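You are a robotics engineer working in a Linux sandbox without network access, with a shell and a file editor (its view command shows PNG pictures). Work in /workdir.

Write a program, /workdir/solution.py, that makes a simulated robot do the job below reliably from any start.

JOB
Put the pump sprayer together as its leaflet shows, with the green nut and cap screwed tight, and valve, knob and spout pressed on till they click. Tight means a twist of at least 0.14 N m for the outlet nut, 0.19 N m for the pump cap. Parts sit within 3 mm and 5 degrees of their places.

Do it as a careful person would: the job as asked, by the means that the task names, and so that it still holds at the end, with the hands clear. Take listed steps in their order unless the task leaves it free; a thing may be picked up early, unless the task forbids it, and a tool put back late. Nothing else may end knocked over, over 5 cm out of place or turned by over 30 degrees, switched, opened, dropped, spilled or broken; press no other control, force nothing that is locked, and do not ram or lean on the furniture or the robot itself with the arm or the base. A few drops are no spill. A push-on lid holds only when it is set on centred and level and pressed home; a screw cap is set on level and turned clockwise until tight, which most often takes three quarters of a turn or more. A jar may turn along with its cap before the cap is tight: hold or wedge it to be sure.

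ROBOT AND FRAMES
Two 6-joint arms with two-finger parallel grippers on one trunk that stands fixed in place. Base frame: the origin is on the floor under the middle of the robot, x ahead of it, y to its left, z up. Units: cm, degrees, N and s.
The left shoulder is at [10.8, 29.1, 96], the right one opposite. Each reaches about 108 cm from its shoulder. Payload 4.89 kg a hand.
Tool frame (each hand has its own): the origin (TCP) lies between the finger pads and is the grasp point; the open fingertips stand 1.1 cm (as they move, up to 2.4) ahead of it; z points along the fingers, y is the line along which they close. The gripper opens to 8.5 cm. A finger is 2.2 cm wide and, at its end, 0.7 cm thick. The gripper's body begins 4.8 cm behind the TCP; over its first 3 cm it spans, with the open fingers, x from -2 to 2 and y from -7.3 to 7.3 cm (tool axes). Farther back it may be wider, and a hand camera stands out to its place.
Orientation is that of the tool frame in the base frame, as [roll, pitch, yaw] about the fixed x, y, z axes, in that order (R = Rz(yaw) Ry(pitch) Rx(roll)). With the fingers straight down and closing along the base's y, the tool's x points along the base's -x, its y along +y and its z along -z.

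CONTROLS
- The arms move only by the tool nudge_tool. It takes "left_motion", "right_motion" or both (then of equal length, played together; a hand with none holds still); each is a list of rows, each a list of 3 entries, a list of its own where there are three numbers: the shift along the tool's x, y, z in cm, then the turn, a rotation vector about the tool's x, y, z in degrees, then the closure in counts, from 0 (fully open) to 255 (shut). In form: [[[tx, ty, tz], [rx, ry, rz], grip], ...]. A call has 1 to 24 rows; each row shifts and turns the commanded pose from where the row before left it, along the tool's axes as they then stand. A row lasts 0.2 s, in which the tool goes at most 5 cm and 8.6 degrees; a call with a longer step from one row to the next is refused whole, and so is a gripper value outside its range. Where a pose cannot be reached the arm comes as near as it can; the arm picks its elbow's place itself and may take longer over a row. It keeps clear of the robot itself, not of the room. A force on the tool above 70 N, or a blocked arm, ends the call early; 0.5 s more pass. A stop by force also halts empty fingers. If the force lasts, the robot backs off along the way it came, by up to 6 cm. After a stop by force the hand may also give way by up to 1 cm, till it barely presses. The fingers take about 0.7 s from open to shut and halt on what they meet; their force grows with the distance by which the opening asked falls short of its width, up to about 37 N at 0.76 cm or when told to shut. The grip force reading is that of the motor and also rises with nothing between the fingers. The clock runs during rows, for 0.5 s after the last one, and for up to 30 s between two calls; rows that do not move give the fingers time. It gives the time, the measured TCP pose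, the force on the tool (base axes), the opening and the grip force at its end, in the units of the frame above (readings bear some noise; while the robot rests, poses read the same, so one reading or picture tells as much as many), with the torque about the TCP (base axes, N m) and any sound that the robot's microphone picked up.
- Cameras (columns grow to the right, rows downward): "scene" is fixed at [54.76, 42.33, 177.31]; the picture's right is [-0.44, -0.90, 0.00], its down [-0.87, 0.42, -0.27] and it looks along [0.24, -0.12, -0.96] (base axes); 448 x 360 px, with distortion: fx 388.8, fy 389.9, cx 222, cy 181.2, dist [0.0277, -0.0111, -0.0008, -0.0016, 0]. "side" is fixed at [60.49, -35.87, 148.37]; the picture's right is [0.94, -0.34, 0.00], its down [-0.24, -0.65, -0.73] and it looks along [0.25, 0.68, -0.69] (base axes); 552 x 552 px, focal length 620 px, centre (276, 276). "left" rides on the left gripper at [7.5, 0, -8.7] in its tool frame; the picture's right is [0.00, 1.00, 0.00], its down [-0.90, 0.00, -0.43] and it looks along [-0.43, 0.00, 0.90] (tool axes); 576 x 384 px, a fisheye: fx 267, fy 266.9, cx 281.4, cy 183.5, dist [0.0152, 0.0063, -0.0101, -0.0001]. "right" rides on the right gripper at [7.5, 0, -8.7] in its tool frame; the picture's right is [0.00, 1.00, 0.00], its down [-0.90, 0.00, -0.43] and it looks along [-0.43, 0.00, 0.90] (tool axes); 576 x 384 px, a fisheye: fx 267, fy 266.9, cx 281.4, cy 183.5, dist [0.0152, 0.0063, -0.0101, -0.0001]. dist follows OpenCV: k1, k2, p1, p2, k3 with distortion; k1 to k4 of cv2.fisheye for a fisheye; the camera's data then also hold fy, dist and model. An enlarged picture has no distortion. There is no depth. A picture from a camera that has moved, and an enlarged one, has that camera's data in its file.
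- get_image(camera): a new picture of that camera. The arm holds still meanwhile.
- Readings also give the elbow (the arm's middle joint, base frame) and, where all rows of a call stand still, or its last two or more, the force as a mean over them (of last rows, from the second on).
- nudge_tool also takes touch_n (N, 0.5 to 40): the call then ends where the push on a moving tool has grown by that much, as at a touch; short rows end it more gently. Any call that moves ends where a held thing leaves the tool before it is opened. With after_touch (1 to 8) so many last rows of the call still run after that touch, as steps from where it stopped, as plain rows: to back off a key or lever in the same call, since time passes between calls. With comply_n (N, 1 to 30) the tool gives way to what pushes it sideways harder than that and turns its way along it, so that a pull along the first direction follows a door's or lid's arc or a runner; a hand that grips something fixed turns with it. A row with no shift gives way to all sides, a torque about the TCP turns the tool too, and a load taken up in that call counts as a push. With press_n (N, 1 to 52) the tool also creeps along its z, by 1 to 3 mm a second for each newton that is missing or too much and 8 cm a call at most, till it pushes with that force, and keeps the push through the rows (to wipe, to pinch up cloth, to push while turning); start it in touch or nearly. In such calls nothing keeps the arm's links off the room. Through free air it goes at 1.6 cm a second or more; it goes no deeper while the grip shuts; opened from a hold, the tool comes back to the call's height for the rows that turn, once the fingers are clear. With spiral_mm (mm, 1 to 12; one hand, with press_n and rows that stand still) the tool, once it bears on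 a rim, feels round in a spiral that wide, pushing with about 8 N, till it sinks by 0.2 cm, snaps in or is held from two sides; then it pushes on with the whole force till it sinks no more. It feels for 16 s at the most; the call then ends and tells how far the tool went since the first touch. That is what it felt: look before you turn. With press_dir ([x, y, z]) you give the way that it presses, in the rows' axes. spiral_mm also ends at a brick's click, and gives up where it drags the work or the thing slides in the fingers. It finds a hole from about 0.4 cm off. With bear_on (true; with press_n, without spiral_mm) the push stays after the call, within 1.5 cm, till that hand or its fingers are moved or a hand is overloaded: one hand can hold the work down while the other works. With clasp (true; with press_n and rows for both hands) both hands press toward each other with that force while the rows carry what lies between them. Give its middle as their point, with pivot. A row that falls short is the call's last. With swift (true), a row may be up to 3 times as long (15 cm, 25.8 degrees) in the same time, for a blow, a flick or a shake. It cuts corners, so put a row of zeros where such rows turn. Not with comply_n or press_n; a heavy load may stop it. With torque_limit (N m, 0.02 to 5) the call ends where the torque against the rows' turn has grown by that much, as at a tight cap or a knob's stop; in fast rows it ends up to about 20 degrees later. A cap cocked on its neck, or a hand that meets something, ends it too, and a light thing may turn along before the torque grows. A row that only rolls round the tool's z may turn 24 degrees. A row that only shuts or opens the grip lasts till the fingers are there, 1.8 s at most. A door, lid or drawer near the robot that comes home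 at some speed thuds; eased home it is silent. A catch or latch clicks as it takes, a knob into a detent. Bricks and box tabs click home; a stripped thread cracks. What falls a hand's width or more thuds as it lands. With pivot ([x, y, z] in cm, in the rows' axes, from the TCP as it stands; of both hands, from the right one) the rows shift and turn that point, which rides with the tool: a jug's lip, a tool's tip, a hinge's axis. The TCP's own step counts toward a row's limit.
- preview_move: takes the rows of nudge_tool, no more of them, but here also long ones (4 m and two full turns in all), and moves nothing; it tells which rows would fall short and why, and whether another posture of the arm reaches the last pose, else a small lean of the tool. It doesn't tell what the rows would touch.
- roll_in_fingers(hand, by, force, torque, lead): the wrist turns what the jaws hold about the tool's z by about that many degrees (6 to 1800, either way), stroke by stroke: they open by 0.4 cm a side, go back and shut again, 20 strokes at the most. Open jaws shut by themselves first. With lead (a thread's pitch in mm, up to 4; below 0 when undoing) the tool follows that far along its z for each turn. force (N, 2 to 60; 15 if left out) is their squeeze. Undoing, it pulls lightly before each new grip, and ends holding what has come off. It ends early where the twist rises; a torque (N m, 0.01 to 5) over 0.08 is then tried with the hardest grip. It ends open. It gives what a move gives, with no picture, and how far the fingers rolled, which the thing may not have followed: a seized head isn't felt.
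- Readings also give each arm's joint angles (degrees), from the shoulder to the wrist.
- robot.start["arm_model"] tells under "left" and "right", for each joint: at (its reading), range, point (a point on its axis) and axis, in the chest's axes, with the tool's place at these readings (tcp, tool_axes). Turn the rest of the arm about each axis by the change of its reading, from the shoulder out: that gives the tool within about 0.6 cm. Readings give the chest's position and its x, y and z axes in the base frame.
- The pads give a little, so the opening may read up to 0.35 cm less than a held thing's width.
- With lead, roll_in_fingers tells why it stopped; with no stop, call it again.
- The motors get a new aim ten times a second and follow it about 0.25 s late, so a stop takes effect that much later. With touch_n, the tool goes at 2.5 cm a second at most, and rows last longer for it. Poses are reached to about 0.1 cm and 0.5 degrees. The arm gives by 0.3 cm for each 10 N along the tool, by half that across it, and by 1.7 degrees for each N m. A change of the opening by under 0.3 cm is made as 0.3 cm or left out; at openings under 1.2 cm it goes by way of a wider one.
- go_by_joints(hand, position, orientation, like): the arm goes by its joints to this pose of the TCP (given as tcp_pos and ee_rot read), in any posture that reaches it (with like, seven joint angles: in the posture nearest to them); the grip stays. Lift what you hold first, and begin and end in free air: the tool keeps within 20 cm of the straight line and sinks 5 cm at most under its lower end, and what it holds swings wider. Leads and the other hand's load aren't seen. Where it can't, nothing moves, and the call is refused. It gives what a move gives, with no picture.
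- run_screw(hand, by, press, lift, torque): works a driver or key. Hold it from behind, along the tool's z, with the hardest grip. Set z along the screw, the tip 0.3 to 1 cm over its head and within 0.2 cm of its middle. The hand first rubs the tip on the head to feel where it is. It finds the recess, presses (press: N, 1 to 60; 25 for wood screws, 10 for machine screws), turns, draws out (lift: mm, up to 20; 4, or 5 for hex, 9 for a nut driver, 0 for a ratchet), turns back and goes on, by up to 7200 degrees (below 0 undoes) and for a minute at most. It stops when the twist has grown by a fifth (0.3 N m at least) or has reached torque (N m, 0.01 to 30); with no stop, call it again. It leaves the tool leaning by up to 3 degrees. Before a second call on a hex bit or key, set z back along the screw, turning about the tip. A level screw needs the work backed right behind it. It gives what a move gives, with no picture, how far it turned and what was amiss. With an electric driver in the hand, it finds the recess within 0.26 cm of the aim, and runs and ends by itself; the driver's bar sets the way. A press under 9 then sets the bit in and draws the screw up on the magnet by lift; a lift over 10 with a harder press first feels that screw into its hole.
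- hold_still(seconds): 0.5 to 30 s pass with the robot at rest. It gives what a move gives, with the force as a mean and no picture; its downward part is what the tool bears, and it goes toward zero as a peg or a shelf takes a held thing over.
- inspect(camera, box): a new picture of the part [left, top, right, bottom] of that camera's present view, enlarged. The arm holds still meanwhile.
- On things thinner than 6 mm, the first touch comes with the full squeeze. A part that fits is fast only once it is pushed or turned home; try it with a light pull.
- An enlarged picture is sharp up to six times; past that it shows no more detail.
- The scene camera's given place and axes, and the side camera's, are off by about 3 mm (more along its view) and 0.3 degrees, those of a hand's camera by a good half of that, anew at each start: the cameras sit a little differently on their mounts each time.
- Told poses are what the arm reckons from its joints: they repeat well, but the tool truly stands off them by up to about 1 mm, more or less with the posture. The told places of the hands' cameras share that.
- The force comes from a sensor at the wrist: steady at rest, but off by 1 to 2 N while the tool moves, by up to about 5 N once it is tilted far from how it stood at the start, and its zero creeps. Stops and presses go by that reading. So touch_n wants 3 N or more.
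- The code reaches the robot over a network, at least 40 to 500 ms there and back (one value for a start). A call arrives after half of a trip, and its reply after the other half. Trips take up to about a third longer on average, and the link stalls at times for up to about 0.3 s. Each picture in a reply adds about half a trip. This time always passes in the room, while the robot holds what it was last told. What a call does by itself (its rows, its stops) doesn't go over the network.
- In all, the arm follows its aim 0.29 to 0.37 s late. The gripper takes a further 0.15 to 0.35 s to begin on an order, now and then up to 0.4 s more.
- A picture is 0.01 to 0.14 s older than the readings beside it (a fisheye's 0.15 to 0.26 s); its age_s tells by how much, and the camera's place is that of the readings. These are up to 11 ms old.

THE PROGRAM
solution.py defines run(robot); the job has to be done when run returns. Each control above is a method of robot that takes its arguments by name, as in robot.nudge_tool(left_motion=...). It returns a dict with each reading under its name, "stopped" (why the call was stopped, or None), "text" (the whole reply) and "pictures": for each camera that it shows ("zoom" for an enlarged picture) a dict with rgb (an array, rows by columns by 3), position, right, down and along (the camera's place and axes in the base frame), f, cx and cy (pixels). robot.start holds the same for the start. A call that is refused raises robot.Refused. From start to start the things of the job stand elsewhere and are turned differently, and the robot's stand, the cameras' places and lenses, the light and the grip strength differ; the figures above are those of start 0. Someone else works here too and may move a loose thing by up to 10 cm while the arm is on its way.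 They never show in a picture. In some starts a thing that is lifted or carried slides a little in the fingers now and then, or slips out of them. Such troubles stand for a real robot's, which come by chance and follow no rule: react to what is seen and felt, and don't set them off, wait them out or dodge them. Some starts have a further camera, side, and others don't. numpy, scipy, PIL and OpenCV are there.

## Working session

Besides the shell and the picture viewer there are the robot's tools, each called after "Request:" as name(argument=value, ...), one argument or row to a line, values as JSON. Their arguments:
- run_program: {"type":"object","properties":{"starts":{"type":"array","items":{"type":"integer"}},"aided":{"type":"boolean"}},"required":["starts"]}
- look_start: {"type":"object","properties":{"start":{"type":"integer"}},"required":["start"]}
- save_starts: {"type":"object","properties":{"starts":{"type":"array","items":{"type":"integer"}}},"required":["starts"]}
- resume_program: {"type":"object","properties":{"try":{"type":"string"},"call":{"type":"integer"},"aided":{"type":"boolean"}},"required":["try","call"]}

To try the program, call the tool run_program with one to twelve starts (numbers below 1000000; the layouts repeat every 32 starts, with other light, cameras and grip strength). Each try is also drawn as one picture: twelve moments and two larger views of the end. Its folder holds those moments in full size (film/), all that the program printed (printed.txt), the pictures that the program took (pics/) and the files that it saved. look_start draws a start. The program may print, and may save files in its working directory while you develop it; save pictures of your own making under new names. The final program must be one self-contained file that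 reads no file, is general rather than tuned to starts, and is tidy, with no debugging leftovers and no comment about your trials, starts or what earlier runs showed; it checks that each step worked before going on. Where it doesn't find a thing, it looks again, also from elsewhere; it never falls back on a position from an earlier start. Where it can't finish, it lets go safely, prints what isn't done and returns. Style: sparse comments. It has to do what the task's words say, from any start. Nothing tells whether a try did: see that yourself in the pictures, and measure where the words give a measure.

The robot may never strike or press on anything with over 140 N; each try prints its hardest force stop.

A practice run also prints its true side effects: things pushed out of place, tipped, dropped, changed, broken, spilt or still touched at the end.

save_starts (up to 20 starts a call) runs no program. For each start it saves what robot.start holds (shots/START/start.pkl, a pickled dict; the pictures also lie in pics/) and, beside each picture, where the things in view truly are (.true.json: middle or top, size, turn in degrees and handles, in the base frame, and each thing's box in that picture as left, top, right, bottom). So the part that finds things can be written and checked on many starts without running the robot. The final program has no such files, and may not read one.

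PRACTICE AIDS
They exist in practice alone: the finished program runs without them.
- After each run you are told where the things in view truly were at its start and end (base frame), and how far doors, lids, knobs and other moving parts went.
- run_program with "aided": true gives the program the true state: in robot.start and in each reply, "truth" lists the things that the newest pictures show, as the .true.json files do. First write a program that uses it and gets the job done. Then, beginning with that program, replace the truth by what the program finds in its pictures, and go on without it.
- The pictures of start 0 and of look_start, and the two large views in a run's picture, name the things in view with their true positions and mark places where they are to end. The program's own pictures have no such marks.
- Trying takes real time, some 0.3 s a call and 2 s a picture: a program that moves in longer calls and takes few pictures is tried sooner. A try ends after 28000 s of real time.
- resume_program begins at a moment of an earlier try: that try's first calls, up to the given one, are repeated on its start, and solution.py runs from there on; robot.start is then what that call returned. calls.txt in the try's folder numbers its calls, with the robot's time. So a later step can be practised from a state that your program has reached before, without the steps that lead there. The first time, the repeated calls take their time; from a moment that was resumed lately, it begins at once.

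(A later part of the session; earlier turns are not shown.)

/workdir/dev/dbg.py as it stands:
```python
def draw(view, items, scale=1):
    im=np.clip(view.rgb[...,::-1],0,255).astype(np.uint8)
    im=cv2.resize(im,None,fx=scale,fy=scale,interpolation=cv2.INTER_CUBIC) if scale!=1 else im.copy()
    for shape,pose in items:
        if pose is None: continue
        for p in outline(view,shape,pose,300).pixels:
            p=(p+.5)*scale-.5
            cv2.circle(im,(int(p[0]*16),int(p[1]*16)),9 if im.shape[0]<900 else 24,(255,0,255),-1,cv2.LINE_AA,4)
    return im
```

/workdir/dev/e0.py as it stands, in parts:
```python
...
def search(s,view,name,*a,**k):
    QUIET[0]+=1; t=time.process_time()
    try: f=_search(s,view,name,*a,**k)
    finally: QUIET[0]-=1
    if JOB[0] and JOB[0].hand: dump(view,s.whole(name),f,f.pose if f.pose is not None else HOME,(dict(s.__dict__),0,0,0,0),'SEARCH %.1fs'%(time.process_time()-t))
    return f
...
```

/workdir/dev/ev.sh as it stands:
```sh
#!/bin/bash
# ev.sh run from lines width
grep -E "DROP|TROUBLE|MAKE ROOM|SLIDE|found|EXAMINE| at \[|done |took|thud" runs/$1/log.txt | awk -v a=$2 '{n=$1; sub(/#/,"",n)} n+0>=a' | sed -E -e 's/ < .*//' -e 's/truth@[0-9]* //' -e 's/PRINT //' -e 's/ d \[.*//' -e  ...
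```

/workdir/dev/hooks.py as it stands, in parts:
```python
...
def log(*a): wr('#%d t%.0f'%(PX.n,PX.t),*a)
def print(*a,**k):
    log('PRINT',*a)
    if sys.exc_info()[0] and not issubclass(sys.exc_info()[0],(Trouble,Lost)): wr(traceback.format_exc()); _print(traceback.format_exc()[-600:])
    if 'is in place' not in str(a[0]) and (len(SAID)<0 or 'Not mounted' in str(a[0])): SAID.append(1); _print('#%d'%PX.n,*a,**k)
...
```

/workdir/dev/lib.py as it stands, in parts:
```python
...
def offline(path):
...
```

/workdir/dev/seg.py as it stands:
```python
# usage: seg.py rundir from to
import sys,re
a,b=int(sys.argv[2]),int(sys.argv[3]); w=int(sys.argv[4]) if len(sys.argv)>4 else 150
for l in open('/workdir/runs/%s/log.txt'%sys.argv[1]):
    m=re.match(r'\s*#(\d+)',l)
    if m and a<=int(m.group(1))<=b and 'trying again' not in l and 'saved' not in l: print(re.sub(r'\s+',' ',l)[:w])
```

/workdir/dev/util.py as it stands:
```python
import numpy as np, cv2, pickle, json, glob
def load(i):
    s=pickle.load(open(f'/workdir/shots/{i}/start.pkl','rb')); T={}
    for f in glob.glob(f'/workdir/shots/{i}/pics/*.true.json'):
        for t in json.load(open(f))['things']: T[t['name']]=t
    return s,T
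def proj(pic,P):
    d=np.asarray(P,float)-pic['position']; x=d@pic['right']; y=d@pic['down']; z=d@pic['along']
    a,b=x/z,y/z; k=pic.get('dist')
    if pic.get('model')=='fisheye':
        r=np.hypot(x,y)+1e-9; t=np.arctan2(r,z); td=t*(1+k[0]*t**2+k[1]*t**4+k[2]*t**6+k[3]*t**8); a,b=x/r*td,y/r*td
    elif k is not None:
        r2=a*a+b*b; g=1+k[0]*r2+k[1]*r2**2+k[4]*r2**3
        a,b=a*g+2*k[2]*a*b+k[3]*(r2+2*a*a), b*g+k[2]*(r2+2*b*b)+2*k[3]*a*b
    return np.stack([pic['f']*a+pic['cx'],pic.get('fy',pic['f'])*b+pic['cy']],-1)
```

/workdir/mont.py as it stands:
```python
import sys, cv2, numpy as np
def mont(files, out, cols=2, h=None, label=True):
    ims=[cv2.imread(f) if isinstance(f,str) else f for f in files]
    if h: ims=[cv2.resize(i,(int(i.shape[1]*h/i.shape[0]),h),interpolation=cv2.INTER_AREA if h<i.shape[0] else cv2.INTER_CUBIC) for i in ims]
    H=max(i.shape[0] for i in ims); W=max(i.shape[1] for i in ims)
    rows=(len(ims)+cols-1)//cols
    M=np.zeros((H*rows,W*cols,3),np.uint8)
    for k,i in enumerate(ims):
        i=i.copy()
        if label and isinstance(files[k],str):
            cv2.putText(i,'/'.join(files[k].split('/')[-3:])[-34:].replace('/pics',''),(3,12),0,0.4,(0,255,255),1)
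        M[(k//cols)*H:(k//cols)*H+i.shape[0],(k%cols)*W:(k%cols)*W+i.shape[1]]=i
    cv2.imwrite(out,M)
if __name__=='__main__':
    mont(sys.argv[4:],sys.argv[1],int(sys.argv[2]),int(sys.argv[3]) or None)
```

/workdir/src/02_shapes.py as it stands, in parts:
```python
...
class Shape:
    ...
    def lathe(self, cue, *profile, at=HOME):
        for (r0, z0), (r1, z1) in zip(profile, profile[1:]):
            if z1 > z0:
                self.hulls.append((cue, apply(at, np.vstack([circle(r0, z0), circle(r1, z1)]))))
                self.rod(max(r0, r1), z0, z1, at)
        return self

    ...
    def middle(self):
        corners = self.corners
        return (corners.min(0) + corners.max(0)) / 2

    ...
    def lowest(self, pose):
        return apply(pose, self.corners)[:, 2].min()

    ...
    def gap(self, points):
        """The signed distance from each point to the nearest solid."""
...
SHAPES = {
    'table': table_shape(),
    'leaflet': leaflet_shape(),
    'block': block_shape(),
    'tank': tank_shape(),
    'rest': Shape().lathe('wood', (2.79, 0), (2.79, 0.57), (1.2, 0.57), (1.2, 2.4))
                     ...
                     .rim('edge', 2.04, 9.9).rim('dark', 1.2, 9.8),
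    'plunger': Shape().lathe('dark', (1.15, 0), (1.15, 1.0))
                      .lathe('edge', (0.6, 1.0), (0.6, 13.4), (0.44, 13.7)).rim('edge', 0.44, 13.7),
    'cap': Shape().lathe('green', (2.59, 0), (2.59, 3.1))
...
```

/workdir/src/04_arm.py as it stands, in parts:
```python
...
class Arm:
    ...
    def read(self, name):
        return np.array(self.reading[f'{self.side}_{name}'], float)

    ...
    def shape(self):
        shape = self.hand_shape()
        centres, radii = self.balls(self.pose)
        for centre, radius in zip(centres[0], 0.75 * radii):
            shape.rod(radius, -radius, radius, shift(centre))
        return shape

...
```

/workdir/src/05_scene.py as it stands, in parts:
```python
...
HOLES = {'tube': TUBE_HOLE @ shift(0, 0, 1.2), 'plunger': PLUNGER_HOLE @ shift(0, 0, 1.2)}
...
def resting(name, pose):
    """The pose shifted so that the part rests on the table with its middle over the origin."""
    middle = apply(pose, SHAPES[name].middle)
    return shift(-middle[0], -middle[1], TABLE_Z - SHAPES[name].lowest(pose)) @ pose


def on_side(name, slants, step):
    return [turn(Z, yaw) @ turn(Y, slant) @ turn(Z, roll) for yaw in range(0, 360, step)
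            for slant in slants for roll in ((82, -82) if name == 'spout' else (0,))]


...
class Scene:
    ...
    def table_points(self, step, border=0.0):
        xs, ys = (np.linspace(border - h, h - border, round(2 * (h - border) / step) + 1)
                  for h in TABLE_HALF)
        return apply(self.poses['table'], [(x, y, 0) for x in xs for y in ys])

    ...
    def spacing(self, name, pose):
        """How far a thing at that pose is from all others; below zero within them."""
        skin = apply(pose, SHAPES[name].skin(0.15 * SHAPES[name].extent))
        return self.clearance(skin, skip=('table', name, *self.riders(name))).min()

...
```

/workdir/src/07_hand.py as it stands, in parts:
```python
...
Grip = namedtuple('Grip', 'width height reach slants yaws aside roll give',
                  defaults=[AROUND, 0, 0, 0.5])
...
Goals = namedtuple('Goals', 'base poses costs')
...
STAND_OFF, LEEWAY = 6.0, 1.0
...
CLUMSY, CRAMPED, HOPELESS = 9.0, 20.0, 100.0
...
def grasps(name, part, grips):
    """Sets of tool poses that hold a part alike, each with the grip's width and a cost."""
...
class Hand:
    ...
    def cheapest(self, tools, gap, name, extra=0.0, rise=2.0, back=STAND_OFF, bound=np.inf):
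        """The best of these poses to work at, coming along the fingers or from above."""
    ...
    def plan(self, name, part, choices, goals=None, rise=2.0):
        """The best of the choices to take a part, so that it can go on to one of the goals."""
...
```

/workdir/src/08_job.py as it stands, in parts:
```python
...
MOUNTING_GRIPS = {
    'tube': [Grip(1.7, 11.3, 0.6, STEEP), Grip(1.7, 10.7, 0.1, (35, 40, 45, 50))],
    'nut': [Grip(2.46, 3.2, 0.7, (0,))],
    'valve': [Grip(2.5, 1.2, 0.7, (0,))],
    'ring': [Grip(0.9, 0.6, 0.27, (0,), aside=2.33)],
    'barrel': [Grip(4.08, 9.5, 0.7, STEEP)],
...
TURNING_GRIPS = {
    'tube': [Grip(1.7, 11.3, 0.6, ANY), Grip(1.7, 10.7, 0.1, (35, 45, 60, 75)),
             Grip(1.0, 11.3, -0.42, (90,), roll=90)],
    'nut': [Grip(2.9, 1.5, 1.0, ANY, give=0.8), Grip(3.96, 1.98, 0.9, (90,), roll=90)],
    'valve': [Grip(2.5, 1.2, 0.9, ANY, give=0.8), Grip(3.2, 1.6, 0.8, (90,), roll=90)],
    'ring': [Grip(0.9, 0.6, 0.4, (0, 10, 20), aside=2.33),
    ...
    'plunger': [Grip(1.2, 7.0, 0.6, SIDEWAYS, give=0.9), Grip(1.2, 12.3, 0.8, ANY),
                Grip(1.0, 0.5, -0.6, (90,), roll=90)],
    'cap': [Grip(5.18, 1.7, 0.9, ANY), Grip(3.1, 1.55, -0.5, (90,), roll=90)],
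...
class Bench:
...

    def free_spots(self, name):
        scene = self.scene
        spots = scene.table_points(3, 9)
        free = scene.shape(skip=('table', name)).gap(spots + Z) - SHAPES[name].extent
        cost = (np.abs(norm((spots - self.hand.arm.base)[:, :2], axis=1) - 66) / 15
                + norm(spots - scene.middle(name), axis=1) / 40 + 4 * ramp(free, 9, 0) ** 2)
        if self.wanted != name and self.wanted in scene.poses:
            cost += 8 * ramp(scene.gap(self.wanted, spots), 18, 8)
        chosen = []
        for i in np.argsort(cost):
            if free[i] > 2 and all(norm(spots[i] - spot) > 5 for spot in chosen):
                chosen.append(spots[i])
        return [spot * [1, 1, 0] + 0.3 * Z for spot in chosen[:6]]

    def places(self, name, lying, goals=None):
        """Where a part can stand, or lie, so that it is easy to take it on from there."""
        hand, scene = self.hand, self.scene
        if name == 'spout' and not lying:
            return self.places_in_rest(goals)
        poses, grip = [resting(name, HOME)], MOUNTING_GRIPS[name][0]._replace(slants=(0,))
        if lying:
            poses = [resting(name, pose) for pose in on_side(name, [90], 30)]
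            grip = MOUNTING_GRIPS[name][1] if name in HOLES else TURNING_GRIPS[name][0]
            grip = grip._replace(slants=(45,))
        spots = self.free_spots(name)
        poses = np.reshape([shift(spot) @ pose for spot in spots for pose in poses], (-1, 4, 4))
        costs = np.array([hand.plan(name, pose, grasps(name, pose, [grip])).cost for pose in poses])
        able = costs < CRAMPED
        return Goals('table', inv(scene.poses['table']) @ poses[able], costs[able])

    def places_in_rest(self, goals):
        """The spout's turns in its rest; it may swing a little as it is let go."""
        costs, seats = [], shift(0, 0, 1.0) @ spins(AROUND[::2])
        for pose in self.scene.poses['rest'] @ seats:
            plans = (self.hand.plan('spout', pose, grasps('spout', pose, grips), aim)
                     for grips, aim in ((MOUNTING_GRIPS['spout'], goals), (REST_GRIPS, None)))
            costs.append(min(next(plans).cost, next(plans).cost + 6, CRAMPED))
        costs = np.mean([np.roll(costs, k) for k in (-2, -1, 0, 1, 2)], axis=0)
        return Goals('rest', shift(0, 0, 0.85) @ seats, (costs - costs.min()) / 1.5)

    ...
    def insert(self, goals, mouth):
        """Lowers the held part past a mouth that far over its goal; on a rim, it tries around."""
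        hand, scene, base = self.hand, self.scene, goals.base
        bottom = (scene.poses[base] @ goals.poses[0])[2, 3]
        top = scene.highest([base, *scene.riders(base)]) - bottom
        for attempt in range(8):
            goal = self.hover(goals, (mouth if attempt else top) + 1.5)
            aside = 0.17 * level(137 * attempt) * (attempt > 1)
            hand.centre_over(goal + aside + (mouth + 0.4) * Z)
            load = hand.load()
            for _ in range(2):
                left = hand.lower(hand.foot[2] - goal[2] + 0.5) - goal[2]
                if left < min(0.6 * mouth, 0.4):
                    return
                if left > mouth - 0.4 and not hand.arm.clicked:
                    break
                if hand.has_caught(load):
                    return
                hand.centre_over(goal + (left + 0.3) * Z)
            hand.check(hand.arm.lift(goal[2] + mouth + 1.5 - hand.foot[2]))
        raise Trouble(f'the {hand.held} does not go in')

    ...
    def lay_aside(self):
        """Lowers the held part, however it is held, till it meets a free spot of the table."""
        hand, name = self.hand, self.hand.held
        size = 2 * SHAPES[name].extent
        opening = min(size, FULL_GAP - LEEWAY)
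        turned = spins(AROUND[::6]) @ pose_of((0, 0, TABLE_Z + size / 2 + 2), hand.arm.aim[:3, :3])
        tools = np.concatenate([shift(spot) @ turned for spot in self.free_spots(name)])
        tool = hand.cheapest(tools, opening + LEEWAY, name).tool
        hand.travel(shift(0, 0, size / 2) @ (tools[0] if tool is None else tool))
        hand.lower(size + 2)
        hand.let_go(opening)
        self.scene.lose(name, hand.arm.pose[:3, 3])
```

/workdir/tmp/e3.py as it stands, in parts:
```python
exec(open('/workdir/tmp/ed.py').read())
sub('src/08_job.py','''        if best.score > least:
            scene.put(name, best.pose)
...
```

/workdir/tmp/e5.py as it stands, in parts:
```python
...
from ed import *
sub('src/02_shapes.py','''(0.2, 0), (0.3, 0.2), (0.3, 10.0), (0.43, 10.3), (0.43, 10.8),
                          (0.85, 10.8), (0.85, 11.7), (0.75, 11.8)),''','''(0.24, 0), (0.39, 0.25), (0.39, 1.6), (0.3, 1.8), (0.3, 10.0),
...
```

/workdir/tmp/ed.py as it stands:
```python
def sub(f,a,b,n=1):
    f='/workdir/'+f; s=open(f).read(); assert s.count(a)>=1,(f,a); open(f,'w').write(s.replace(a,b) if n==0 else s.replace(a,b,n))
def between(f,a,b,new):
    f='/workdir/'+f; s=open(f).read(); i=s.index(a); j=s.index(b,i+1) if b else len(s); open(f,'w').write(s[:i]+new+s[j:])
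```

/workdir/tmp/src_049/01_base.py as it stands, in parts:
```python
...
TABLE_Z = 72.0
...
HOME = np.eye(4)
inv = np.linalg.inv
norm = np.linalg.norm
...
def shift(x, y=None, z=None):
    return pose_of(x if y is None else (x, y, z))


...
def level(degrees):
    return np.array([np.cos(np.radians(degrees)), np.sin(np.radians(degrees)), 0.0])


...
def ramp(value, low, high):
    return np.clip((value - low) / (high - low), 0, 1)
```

View /workdir/tmp/m.png

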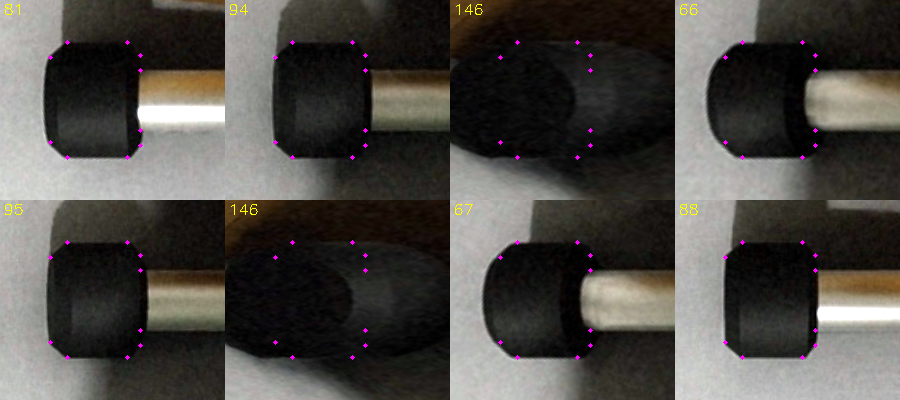

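```bash
cd /workdir && python3 - <<'EOF'
import sys; sys.path.insert(0,'tmp')
from ed import *
sub('src/02_shapes.py','''lathe('dark', (1.15, 0), (1.15, 1.0))
                      .lathe('edge', (0.6, 1.0),''','''lathe('dark', (0.85, 0), (1.15, 0.35), (1.15, 1.6), (0.9, 1.85))
                      .lathe('edge', (0.6, 1.85),''')
sub('src/08_job.py','Grip(1.0, 0.5, -0.6, (90,), roll=90)','Grip(1.85, 0.92, -0.62, (90,), roll=90)')
EOF
python3 dev/state.py runs/050_start96 barrel; ./build.sh dev/hooks.py tmp/state.py dev/e0.py; cat dev/one.py; dev/ev.sh 050_start111 0 45 130;  dev/ev.sh 050_start117 0 45 130
```

```text
resume at call 316
2431 solution.py

_m=Job.mount
def mount(s,name):
    _m(s,name)
    if name==LOST: raise SystemExit
Job.mount=mount
#33 took tube 1.68 1.7
#34 DROP tube [63. 46. 82.]
 #35 t85 thud 
#37 TROUBLE the tube left the fingers
v0051_12_tube EX 0.88 #51 at [63.12 33.55 72.68] tilt 88 [63.3, 33.5, 72.6] tilt 88 yaw -167.0
v0060_15_tube EX 0.89 #60 at [63.14 33.57 72.67] tilt 88 [63.3, 33.5, 72.6] tilt 88 yaw -167.0
#60 MAKE ROOM tube False
#67 TROUBLE the tube was missed
v0079_18_tube EX 0.82 #79 at [63.72 33.45 72.66] tilt 88 [63.8, 33.3, 72.6] tilt 88 yaw -16.0
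#79 MAKE ROOM tube False
#85 took tube 0.81 1.92582275758872
v0102_22_tube EX 0.88 #102 at [105.47 4.52 72.59] tilt 88 [105.5, 4.3, 72.6] tilt 88 yaw -89.0
v0112_25_tube EX 0.90 #112 at [105.41 4.51 72.61] tilt 88 [105.5, 4.3, 72.6] tilt 88 yaw -89.0
#112 MAKE ROOM tube False
#118 took tube 0.75 1.0693911324208432
v0134_29_tube EX 0.86 #134 at [102.07 4.19 72.59] tilt 88 [102.1, 4.0, 72.6] tilt 88 yaw -92.0
v0143_32_tube EX 0.87 #143 at [102.04 4.18 72.63] tilt 88 [102.1, 4.0, 72.6] tilt 88 yaw -92.0
#143 MAKE ROOM tube False
#149 took tube 0.61 0.860374974141694
v0165_36_tube EX 0.87 #165 at [102.05 4.27 72.62] tilt 88 [102.1, 4.1, 72.6] tilt 88 yaw -97.0
v0174_39_tube EX 0.86 #174 at [102.04 4.28 72.62] tilt 87 [102.1, 4.1, 72.6] tilt 88 yaw -97.0
#174 MAKE ROOM tube False
#180 took tube 0.61 0.6309840778570609
v0196_43_tube EX 0.87 #196 at [102.08 4.29 72.61] tilt 88 [102.1, 4.1, 72.6] tilt 88 yaw -97.0
v0205_46_tube EX 0.89 #205 at [102.08 4.3 72.62] tilt 88 [102.1, 4.1, 72.6] tilt 88 yaw -97.0
#205 MAKE ROOM tube False
#211 took tube 0.61 0.6122150747039601
v0227_50_tube EX 0.86 #227 at [102.1 4.3 72.59] tilt 88 [102.1, 4.1, 72.6] tilt 88 yaw -98.0
v0236_53_tube EX 0.87 #236 at [102.09 4.3 72.62] tilt 88 [102.1, 4.1, 72.6] tilt 88 yaw -98.0
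#236 MAKE ROOM tube False
#242 took tube 0.61 0.6047542337920876
#247 TROUBLE the tube cannot be taken the right way
v0260_57_tube EX 0.87 #260 at [102.17 4.27 72.6 ] tilt 88 [102.2, 4.1, 72.6] tilt 88 yaw -98.0
v0269_60_tube EX 0.88 #269 at [102.17 4.27 72.6 ] tilt 88 [102.2, 4.1, 72.6] tilt 88 yaw -98.0
#269 MAKE ROOM tube False
#275 took tube 0.61 0.603765630064555
v0291_64_tube EX 0.86 #291 at [102.14 4.3 72.6 ] tilt 88 [102.2, 4.1, 72.6] tilt 88 yaw -98.0
v0300_67_tube EX 0.86 #300 at [102.11 4.31 72.63] tilt 87 [102.2, 4.1, 72.6] tilt 88 yaw -98.0
#300 MAKE ROOM tube False
#306 took tube 0.61 0.600616040525835
v0322_71_tube EX 0.87 #322 at [102.1 4.24 72.62] tilt 88 [102.1, 4.1, 72.6] tilt 88 yaw -98.0
v0331_74_tube EX 0.87 #331 at [102.09 4.26 72.62] tilt 88 [102.1, 4.1, 72.6] tilt 88 yaw -98.0
#331 MAKE ROOM tube False
#337 took tube 0.61 0.6036580929640676
v0353_78_tube EX 0.86 #353 at [102.14 4.28 72.61] tilt 88 [102.2, 4.1, 72.6] tilt 88 yaw -98.0
#33 took tube 1.67 1.7
#34 DROP tube [56. 43. 84.]
 #36 t62 thud 
#37 TROUBLE the tube left the fingers
#52 TROUBLE the tube is not seen in its place
v0063_16_tube EX 0.67 #63 at [62.04 43.5 72.61] tilt 88 [62.4, 43.5, 72.6] tilt 88 yaw -90.0
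v0072_19_tube EX 0.82 #72 at [62.37 43.5 72.61] tilt 88 [62.4, 43.5, 72.6] tilt 88 yaw -90.0
#72 MAKE ROOM tube False
#78 took tube 1.71 1.275308615458484
#92 took tube 1.67 1.7
#105 done tube
#114 took nut 2.88 2.9
#129 took nut 2.45 2.46
#211 done nut
#219 took valve 2.48 2.5
#237 took valve 2.48 2.5
#252 took valve 2.48 2.5
#293 done valve
#301 took ring 0.84 0.9
#315 done ring
#323 took barrel 4.0 4.08
#324 DROP barrel [50. 57. 81.]
 #325 t516 thud 
#327 TROUBLE the barrel left the fingers
v0341_66_barrel EX 0.57 #341 at [59.45 58.03 73.77] tilt 87 [59.5, 58.0, 73.8] tilt 87 yaw -82.0
v0350_69_barrel EX 0.67 #350 at [59.44 57.99 73.86] tilt 88 [59.5, 58.0, 73.8] tilt 87 yaw -82.0
#350 SLIDE TANK barrel False [60.24 35.65] [63.2, 35.1, 78.5] tilt 0 yaw -10.0
#358 took plunger 1.21 1.2
#360 DROP plunger [81. 54. 75.]
#363 TROUBLE the plunger left the fingers
v0377_75_plunger EX 0.54 #377 at [80.92 46.41 72.91] tilt 92 [80.9, 46.4, 72.9] tilt 93 yaw -177.0
v0386_78_barrel EX 0.64 #386 at [59.45 57.99 73.81] tilt 87 [59.5, 58.0, 73.8] tilt 87 yaw -82.0
#386 SLIDE TANK barrel False [60.24 35.65] [63.2, 35.1, 78.5] tilt 0 yaw -10.0
#386 MAKE ROOM barrel False
#386 TROUBLE there is no room to take the barrel
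v0398_81_barrel EX 0.73 #398 at [59.43 58.01 73.79] tilt 87 [59.5, 58.0, 73.8] tilt 87 yaw -82.0
#398 SLIDE TANK barrel False [60.24 35.65] [63.2, 35.1, 78.5] tilt 0 yaw -10.0
#398 MAKE ROOM barrel False
#398 TROUBLE there is no room to take the barrel
v0410_84_barrel EX 0.66 #410 at [59.44 58.01 73.79] tilt 87 [59.5, 58.0, 73.8] tilt 87 yaw -82.0
#410 SLIDE TANK barrel False [60.24 35.65] [63.2, 35.1, 78.5] tilt 0 yaw -10.0
#410 MAKE ROOM barrel False
#410 TROUBLE there is no room to take the barrel
v0422_87_barrel EX 0.67 #422 at [59.44 57.98 73.8 ] tilt 87 [59.5, 58.0, 73.8] tilt 87 yaw -82.0
#422 SLIDE TANK barrel False [60.24 35.65] [63.2, 35.1, 78.5] tilt 0 yaw -10.0
```

Request:
resume_program(
  try="050_start96",
  call=316,
  aided=true,
)

```text
start 96: the program ran to its end; ended at 1199 s after 285 calls; force stops 0; side effects: none; picture: runs/054_start96/film.png
truly, at the start (base frame, cm): sprayer tank middle [88.3, 37.0, 78.5], turned -37.0 degrees; suction tube middle [84.7, 54.1, 79.1], turned -95.0 degrees; sealing ring middle [90.1, 6.9, 72.4], turned -141.0 degrees; pump barrel middle [89.3, 59.3, 76.9], turned 7.0 degrees; pump plunger middle [91.2, 53.5, 80.0], turned -95.0 degrees; outlet nut middle [103.5, 4.9, 73.4], turned -76.0 degrees; safety valve middle [70.6, 39.6, 73.2], turned -138.0 degrees; pump cap middle [67.0, 5.2, 73.5], turned 177.0 degrees; pump knob middle [77.6, 12.4, 73.5], turned -14.0 degrees; spray spout middle [69.6, 56.9, 72.9], turned -61.0 degrees; spout rest middle [77.2, 24.3, 73.2], turned -90.0 degrees
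truly, at the end (base frame, cm): sprayer tank middle [92.5, 35.5, 78.5], turned -44.0 degrees; suction tube middle [86.9, 40.7, 79.1], turned 178.0 degrees; sealing ring middle [90.2, 37.6, 82.8], turned -168.0 degrees; pump barrel middle [90.3, 37.6, 80.9], turned -136.0 degrees; pump plunger middle [90.3, 37.6, 83.6], turned 1.0 degrees; outlet nut middle [86.9, 40.7, 84.7], turned 65.0 degrees; safety valve middle [87.1, 34.2, 84.4], turned 1.0 degrees; pump cap middle [90.3, 37.5, 84.9], turned -157.0 degrees; pump knob middle [90.3, 37.6, 90.6], turned 7.0 degrees; spray spout middle [86.0, 41.6, 87.4], turned -44.0 degrees
truly, parts that move: brown carton right top flap turns from 90 (shut) to 0 (open) degrees: -0 at the start, -0 to -0 on the way, -0 at the end
real cpu 136
```

```bash
cd /workdir && python3 dev/seg.py 050_start111 60 125 150 | grep -v "fit v" | head -50
```

```text
#60 t131 EXAMINE 1s v0060_15_tube 0.89 d [ 0.02 0.03 -0.01] r [-66.7 68. 69.6] 
#60 t131 at [63.14 33.57 72.67] tilt 88 truth@60 [63.3, 33.5, 72.6] tilt 88 yaw -167.0 
#60 t131 plan tube 11.88 any CLAMP tilt 15 roll -53 cpu 2.6 
#60 t131 plan tube 11.88 any CLAMP tilt 15 roll -53 cpu 2.4 
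#60 t131 plan tube 11.88 any CLAMP tilt 15 roll -53 cpu 2.3 
#60 t131 plan tube 11.88 any CLAMP tilt 15 roll -53 cpu 2.3 
#60 t131 PRINT MAKE ROOM tube False cpu 7 
#62 t147 take tube [63.14 33.57 72.67] tilt 88 truth@62 [63.3, 33.5, 72.6] tilt 88 yaw -167.0 
#67 t156 TROUBLE the tube was missed < run mount bring fetch pick_up take 
#67 t156 free_hand None 
#70 t161 PRINT STUDY tube 
#79 t175 EXAMINE 3s v0079_18_tube 0.82 d [ 0.58 -0.12 -0.01] r [-55.3 74.4 57.7] 
#79 t175 at [63.72 33.45 72.66] tilt 88 truth@79 [63.8, 33.3, 72.6] tilt 88 yaw -16.0 
#79 t175 plan tube 11.78 any CLAMP tilt 40 roll -57 cpu 2.4 
#79 t175 plan tube 11.78 any CLAMP tilt 40 roll -57 cpu 2.2 
#79 t175 plan tube 11.78 any CLAMP tilt 40 roll -57 cpu 2.2 
#79 t175 plan tube 14.67 lie CLAMP tilt 25 roll 102 cpu 2.8 
#79 t175 PRINT MAKE ROOM tube False cpu 7 
#81 t192 take tube [63.72 33.45 72.66] tilt 88 truth@81 [63.8, 33.3, 72.6] tilt 88 yaw -16.0 
#85 t199 took tube 0.81 1.92582275758872 31.9 [0.2 0.7 0.8] 
#85 t199 carry tube 17 z 77 90 86 
#86 t204 lower from [ 26.87 -33.48 11.89] truth@86 [105.6, 4.3, 84.1] tilt 88 yaw -89.0 
 #88 t211 nudge_tool: row 4 (left hand): touch 
#88 t211 lowered to [ 26.81 -33.43 0.36] [-0.1 1. 1.9] 
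#90 t215 PRINT FIND tube 
#92 t216 SEARCH 0.4s v0092_21_tube 0.75 d [0. 0. 0.] r [0. 0. 0.] 
#102 t237 EXAMINE 1s v0102_22_tube 0.88 d [ 0.16 0.01 -0.04] r [ 0.9 87.7 -1. ] 
#102 t237 at [105.47 4.52 72.59] tilt 88 truth@102 [105.5, 4.3, 72.6] tilt 88 yaw -89.0 
#102 t237 found [105.47 4.52 72.59] [ 1. -0.02 0.04] truth@102 [105.5, 4.3, 72.6] tilt 88 yaw -89.0 cpu 1.4 
#102 t237 PRINT STUDY tube 
#112 t255 EXAMINE 1s v0112_25_tube 0.90 d [-0.06 -0. 0.01] r [ 0.9 87.6 -1. ] 
#112 t255 at [105.41 4.51 72.61] tilt 88 truth@112 [105.5, 4.3, 72.6] tilt 88 yaw -89.0 
#112 t255 plan tube 12.21 any CLAMP tilt 30 roll -4 cpu 0.6 
#112 t255 plan tube 11.81 any CLAMP tilt 35 roll -4 cpu 0.7 
#112 t255 plan nut 3.13 lie tilt 0 roll 13 cpu 1.9 
#112 t255 plan tube 16.03 lie CLAMP tilt 30 roll -4 cpu 0.8 
#112 t255 plan tube 12.21 any CLAMP tilt 30 roll -4 cpu 0.6 
#112 t255 PRINT MAKE ROOM tube False cpu 4 
#114 t268 take tube [105.41 4.51 72.61] tilt 88 truth@114 [105.5, 4.3, 72.6] tilt 88 yaw -89.0 
#118 t275 took tube 0.75 1.0693911324208432 31.2 [-0.4 0.5 0.5] 
#119 t277 lower from [ 23.29 -32.47 11.84] truth@119 [102.1, 4.1, 84.1] tilt 88 yaw -92.0 
 #121 t284 nudge_tool: row 4 (left hand): touch 
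#121 t284 lowered to [ 23.32 -32.51 0.37] [-0.6 0.6 2. ] 
#123 t288 PRINT FIND tube 
#125 t290 SEARCH 0.4s v0125_28_tube 0.79 d [0. 0. 0.] r [0. 0. 0.] 
```

```bash
cd /workdir && dev/ev.sh 054_start96 316 12; cat > tmp/q2.py <<'EOF'
exec(open('/workdir/dev/lib.py').read())
import re
seen={}
for f in sorted(glob.glob('runs/04[3-9]*/state_cal.pkl')+glob.glob('runs/050*/state_cal.pkl')):
    seen[int(re.search(r'start(\d+)',f).group(1))%32]=f
for k,f in sorted(seen.items()):
    j,h,sc=offline(f); j.wanted='tube'
    t=time.time(); sp=j.free_spots('tube'); pl=j.places('tube',True)
    print(k,[round(norm((s-h.arm.base)[:2])) for s in sp],len(pl.poses),pl.costs.min().round(1) if len(pl.poses) else None,'%.1fs'%(time.time()-t))
EOF
python3 tmp/q2.py
```

```text
v0325_01_plunger EX 0.75 #325 at [86.03 48.94 72.93] tilt 92 [86.1, 48.9, 72.9] tilt 93 yaw 98.0
#334 SLIDE TANK plunger True [90.32 37.33] [92.9, 35.8, 78.5] tilt 0 yaw -30.0
#334 MAKE ROOM plunger True
#342 took plunger 1.82 1.85
#357 took plunger 1.19 1.2
#373 done plunger
#381 took cap 5.05 5.18
#507 done cap
#515 took knob 4.16 4.18
#530 done knob
v0539_33_spout EX 0.66 #539 at [69.67 57.04 72.84] tilt 90 [69.6, 56.9, 72.9] tilt 90 yaw -61.0
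#539 MAKE ROOM spout False
0 [86, 93, 97] 10 1.8 0.5s
1 [75, 81, 92, 86, 98, 92] 20 2.1 0.9s
2 [50, 60] 14 1.6 0.5s
3 [61, 104, 110, 88, 100] 1 4.5 0.6s
6 [56, 77, 77, 96, 102] 10 1.6 0.8s
7 [87, 112, 117] 2 2.3 0.2s
9 [67, 86] 9 1.9 0.3s
12 [66, 61, 98, 104, 93, 110] 17 1.6 0.8s
13 [110, 116, 103] 1 4.1 0.1s
15 [102, 108] 3 3.3 0.2s
16 [] 0 None 0.0s
17 [108] 1 5.7 0.1s
18 [100, 106, 111, 117] 3 2.4 0.3s
19 [62, 70, 47] 13 1.9 0.6s
20 [71, 81, 75, 99, 105, 111] 2 3.0 0.6s
21 [75, 79, 69, 75, 78] 7 1.6 0.8s
22 [65, 104, 110] 5 1.9 0.3s
23 [60, 77, 97] 11 2.0 0.6s
24 [65] 4 2.1 0.3s
25 [105, 110] 2 3.6 0.2s
26 [76, 57] 7 2.2 0.4s
27 [85, 101, 107, 112] 3 2.6 0.4s
28 [61, 98] 7 1.6 0.4s
29 [88, 74, 94, 100] 7 2.2 0.5s
30 [60, 88] 2 3.5 0.4s
31 [75] 0 None 0.2s
```

```bash
cd /workdir && python3 - <<'EOF'
import sys; sys.path.insert(0,'tmp')
from ed import *
between('src/08_job.py','''    def free_spots(self, name):''','''    def places_in_rest''','''    def free_spots(self, name):
        """Open spots of the table within easy reach; a long part may have to be turned to fit."""
        scene = self.scene
        spots = scene.table_points(3, 9)
        free = scene.shape(skip=('table', name)).gap(spots + Z) - min(SHAPES[name].extent, 3)
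        reach = norm((spots - self.hand.arm.base)[:, :2], axis=1)
        cost = (np.abs(reach - 66) / 15 + 4 * ramp(reach, 86, 96) + 4 * ramp(free, 9, 0) ** 2
                + norm(spots - scene.middle(name), axis=1) / 40)
        if self.wanted != name and self.wanted in scene.poses:
            cost += 8 * ramp(scene.gap(self.wanted, spots), 18, 8)
        chosen = []
        for i in np.argsort(cost):
            if free[i] > 2 and all(norm(spots[i] - spot) > 5 for spot in chosen):
                chosen.append(spots[i])
        return [spot * [1, 1, 0] + 0.3 * Z for spot in chosen[:6]]

    def crowding(self, name, pose):
        """A cost for setting a part down, so turned and at that spot, close to other things."""
        pose = shift(0, 0, TABLE_Z - SHAPES[name].lowest(pose)) @ pose
        return 2 * CRAMPED * ramp(self.scene.spacing(name, pose), 3, 0) ** 3

    def places(self, name, lying, goals=None):
        """Where a part can stand, or lie, so that it is easy to take it on from there."""
        hand, scene = self.hand, self.scene
        if name == 'spout' and not lying:
            return self.places_in_rest(goals)
        poses, grip = [resting(name, HOME)], MOUNTING_GRIPS[name][0]._replace(slants=(0,))
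        if lying:
            poses = [resting(name, pose) for pose in on_side(name, [90], 30)]
            grip = MOUNTING_GRIPS[name][1] if name in HOLES else TURNING_GRIPS[name][0]
            grip = grip._replace(slants=(45,))
        spots = self.free_spots(name)
        poses = np.reshape([shift(spot) @ pose for spot in spots for pose in poses], (-1, 4, 4))
        costs = np.array([hand.plan(name, pose, grasps(name, pose, [grip])).cost
                          + self.crowding(name, pose) for pose in poses])
        able = costs < CRAMPED
        return Goals('table', inv(scene.poses['table']) @ poses[able], costs[able])

''')
sub('src/08_job.py','''        tool = hand.cheapest(tools, opening + LEEWAY, name).tool
''','''        extra = np.array([self.crowding(name, tool @ hand.hold) for tool in tools])
        extra += 5 * ramp(norm((tools - hand.arm.aim)[:, :2, 3], axis=1), 9, 4)
        tool = hand.cheapest(tools, opening + LEEWAY, name, extra).tool
''')
EOF
python3 tmp/q2.py | tr '\n' '|' ; python3 mont.py tmp/m.png 3 420 runs/050_start117/v0350_*_barrel.jpg
```

```text
0 [69, 86, 66, 85, 70, 83] 21 1.7 1.2s|1 [60, 75, 56, 62, 55, 81] 25 1.9 1.5s|2 [53, 60, 65, 51, 76, 83] 23 1.8 1.4s|3 [61, 64, 79, 85, 85, 89] 5 4.9 1.1s|6 [56, 77, 58, 77, 69, 83] 16 1.6 1.3s|7 [82, 87, 79, 85, 84, 73] 17 1.6 1.3s|9 [67, 58, 64, 86, 80, 86] 19 1.9 1.3s|12 [66, 61, 72, 68, 79, 85] 14 1.6 1.4s|13 [67, 73, 68, 85, 87, 106] 11 2.3 1.2s|15 [78, 70, 72, 77, 82, 102] 11 2.4 1.3s|16 [63, 79, 76, 84, 85, 86] 13 2.3 1.2s|17 [71, 68, 56, 62, 74, 75] 7 2.6 1.3s|18 [61, 61, 79, 84, 85, 78] 8 2.1 1.2s|19 [62, 67, 55, 58, 67, 73] 14 2.0 1.5s|20 [71, 75, 81, 65, 59, 69] 7 3.0 1.4s|21 [72, 79, 75, 75, 66, 78] 7 1.6 1.2s|22 [65, 66, 60, 70, 71, 55] 22 1.7 1.4s|23 [60, 77, 78, 85, 72, 77] 20 1.8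 1.3s|24 [65, 67, 54, 75, 79, 60] 15 2.0 1.4s|25 [56, 79, 82, 77, 58, 83] 5 4.7 1.2s|26 [57, 76, 59, 60, 82, 70] 13 2.2 1.3s|27 [85, 60, 68, 85, 87, 74] 10 3.1 1.2s|28 [61, 61, 79, 81, 80, 79] 24 1.6 1.3s|29 [74, 85, 77, 81, 75, 51] 16 2.1 1.3s|30 [60, 61, 79, 85, 66, 76] 13 3.3 1.4s|31 [75, 66, 70, 62, 58, 81] 8 2.2 1.4s|
```

View /workdir/tmp/m.png

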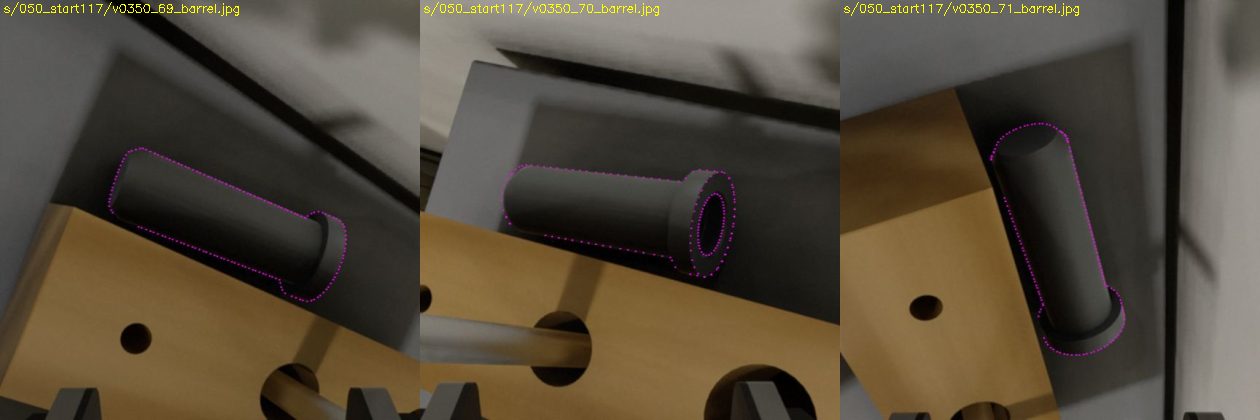

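```bash
cd /workdir && cat > tmp/q3.py <<'EOF'
import glob,re,collections
import numpy as np
cnt=collections.defaultdict(list)
for f in sorted(glob.glob('runs/04[3-9]*/log.txt')+glob.glob('runs/05*/log.txt')):
    cur=[];held=None
    for l in open(f):
        m=re.search(r' took (\w+)',l)
        if m: held=m.group(1); cur=[]
        m=re.search(r'lowered to \[(.*?)\]',l)
        if m: cur.append([float(x) for x in m.group(1).split()])
        m=re.search(r' done (\w+)',l)
        if m and cur:
            cnt[m.group(1)].append(len(cur))
            if len(cur)>=3: print(f[5:-8],m.group(1),cur)
            cur=[]
for k,v in cnt.items(): print(k,np.bincount(v))
EOF
python3 tmp/q3.py
```

```text
049_start29 plunger [[-0.04, 0.19, 5.92], [0.02, 0.02, 5.92], [-0.04, 0.05, 13.7], [0.09, -0.17, 4.79]]
050_start112 spout [[-4.56, 0.02, 14.49], [-4.59, -0.03, 14.56], [-4.42, -0.15, 14.65], [-4.53, 0.24, 14.7], [-4.7, -0.08, 13.57]]
050_start117 valve [[-0.02, -4.62, 11.61], [0.05, -4.59, 11.67], [0.05, -4.72, 11.74], [0.02, -4.43, 10.76]]
053_start115 spout [[-4.64, 0.07, 14.49], [-4.56, 0.06, 14.48], [-4.41, 0.03, 14.58], [-4.79, 0.11, 13.51]]
tube [ 0 28]
nut [ 0 29  1]
valve [ 0 29  0  0  1]
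ring [ 0 28]
barrel [ 0 25]
plunger [ 0 23  1  0  1]
cap [ 0 24]
knob [ 0 24]
spout [ 0 17  3  0  1  1]
```

```bash
cd /workdir && python3 - <<'EOF'
import sys; sys.path.insert(0,'tmp')
from ed import *
sub('src/08_job.py','aside = 0.17 * level(137 * attempt) * (attempt > 1)','aside = (0.13 + 0.02 * attempt) * level(137 * attempt) * (attempt > 1)')
EOF
python3 dev/lint.py 100 v; rm -rf tmp/src_054; cp -r src tmp/src_054; ./build.sh; df -h /workdir | tail -1
```

```text
1 long lines of 2275
02:197:                      .lathe('edge', (0.6, 1.85), (0.6, 13.4), (0.44, 13.7)).rim('edge', 0.44, 13.7),
2275 solution.py
/dev/vda        252G  8.7G   73G  11% /
```

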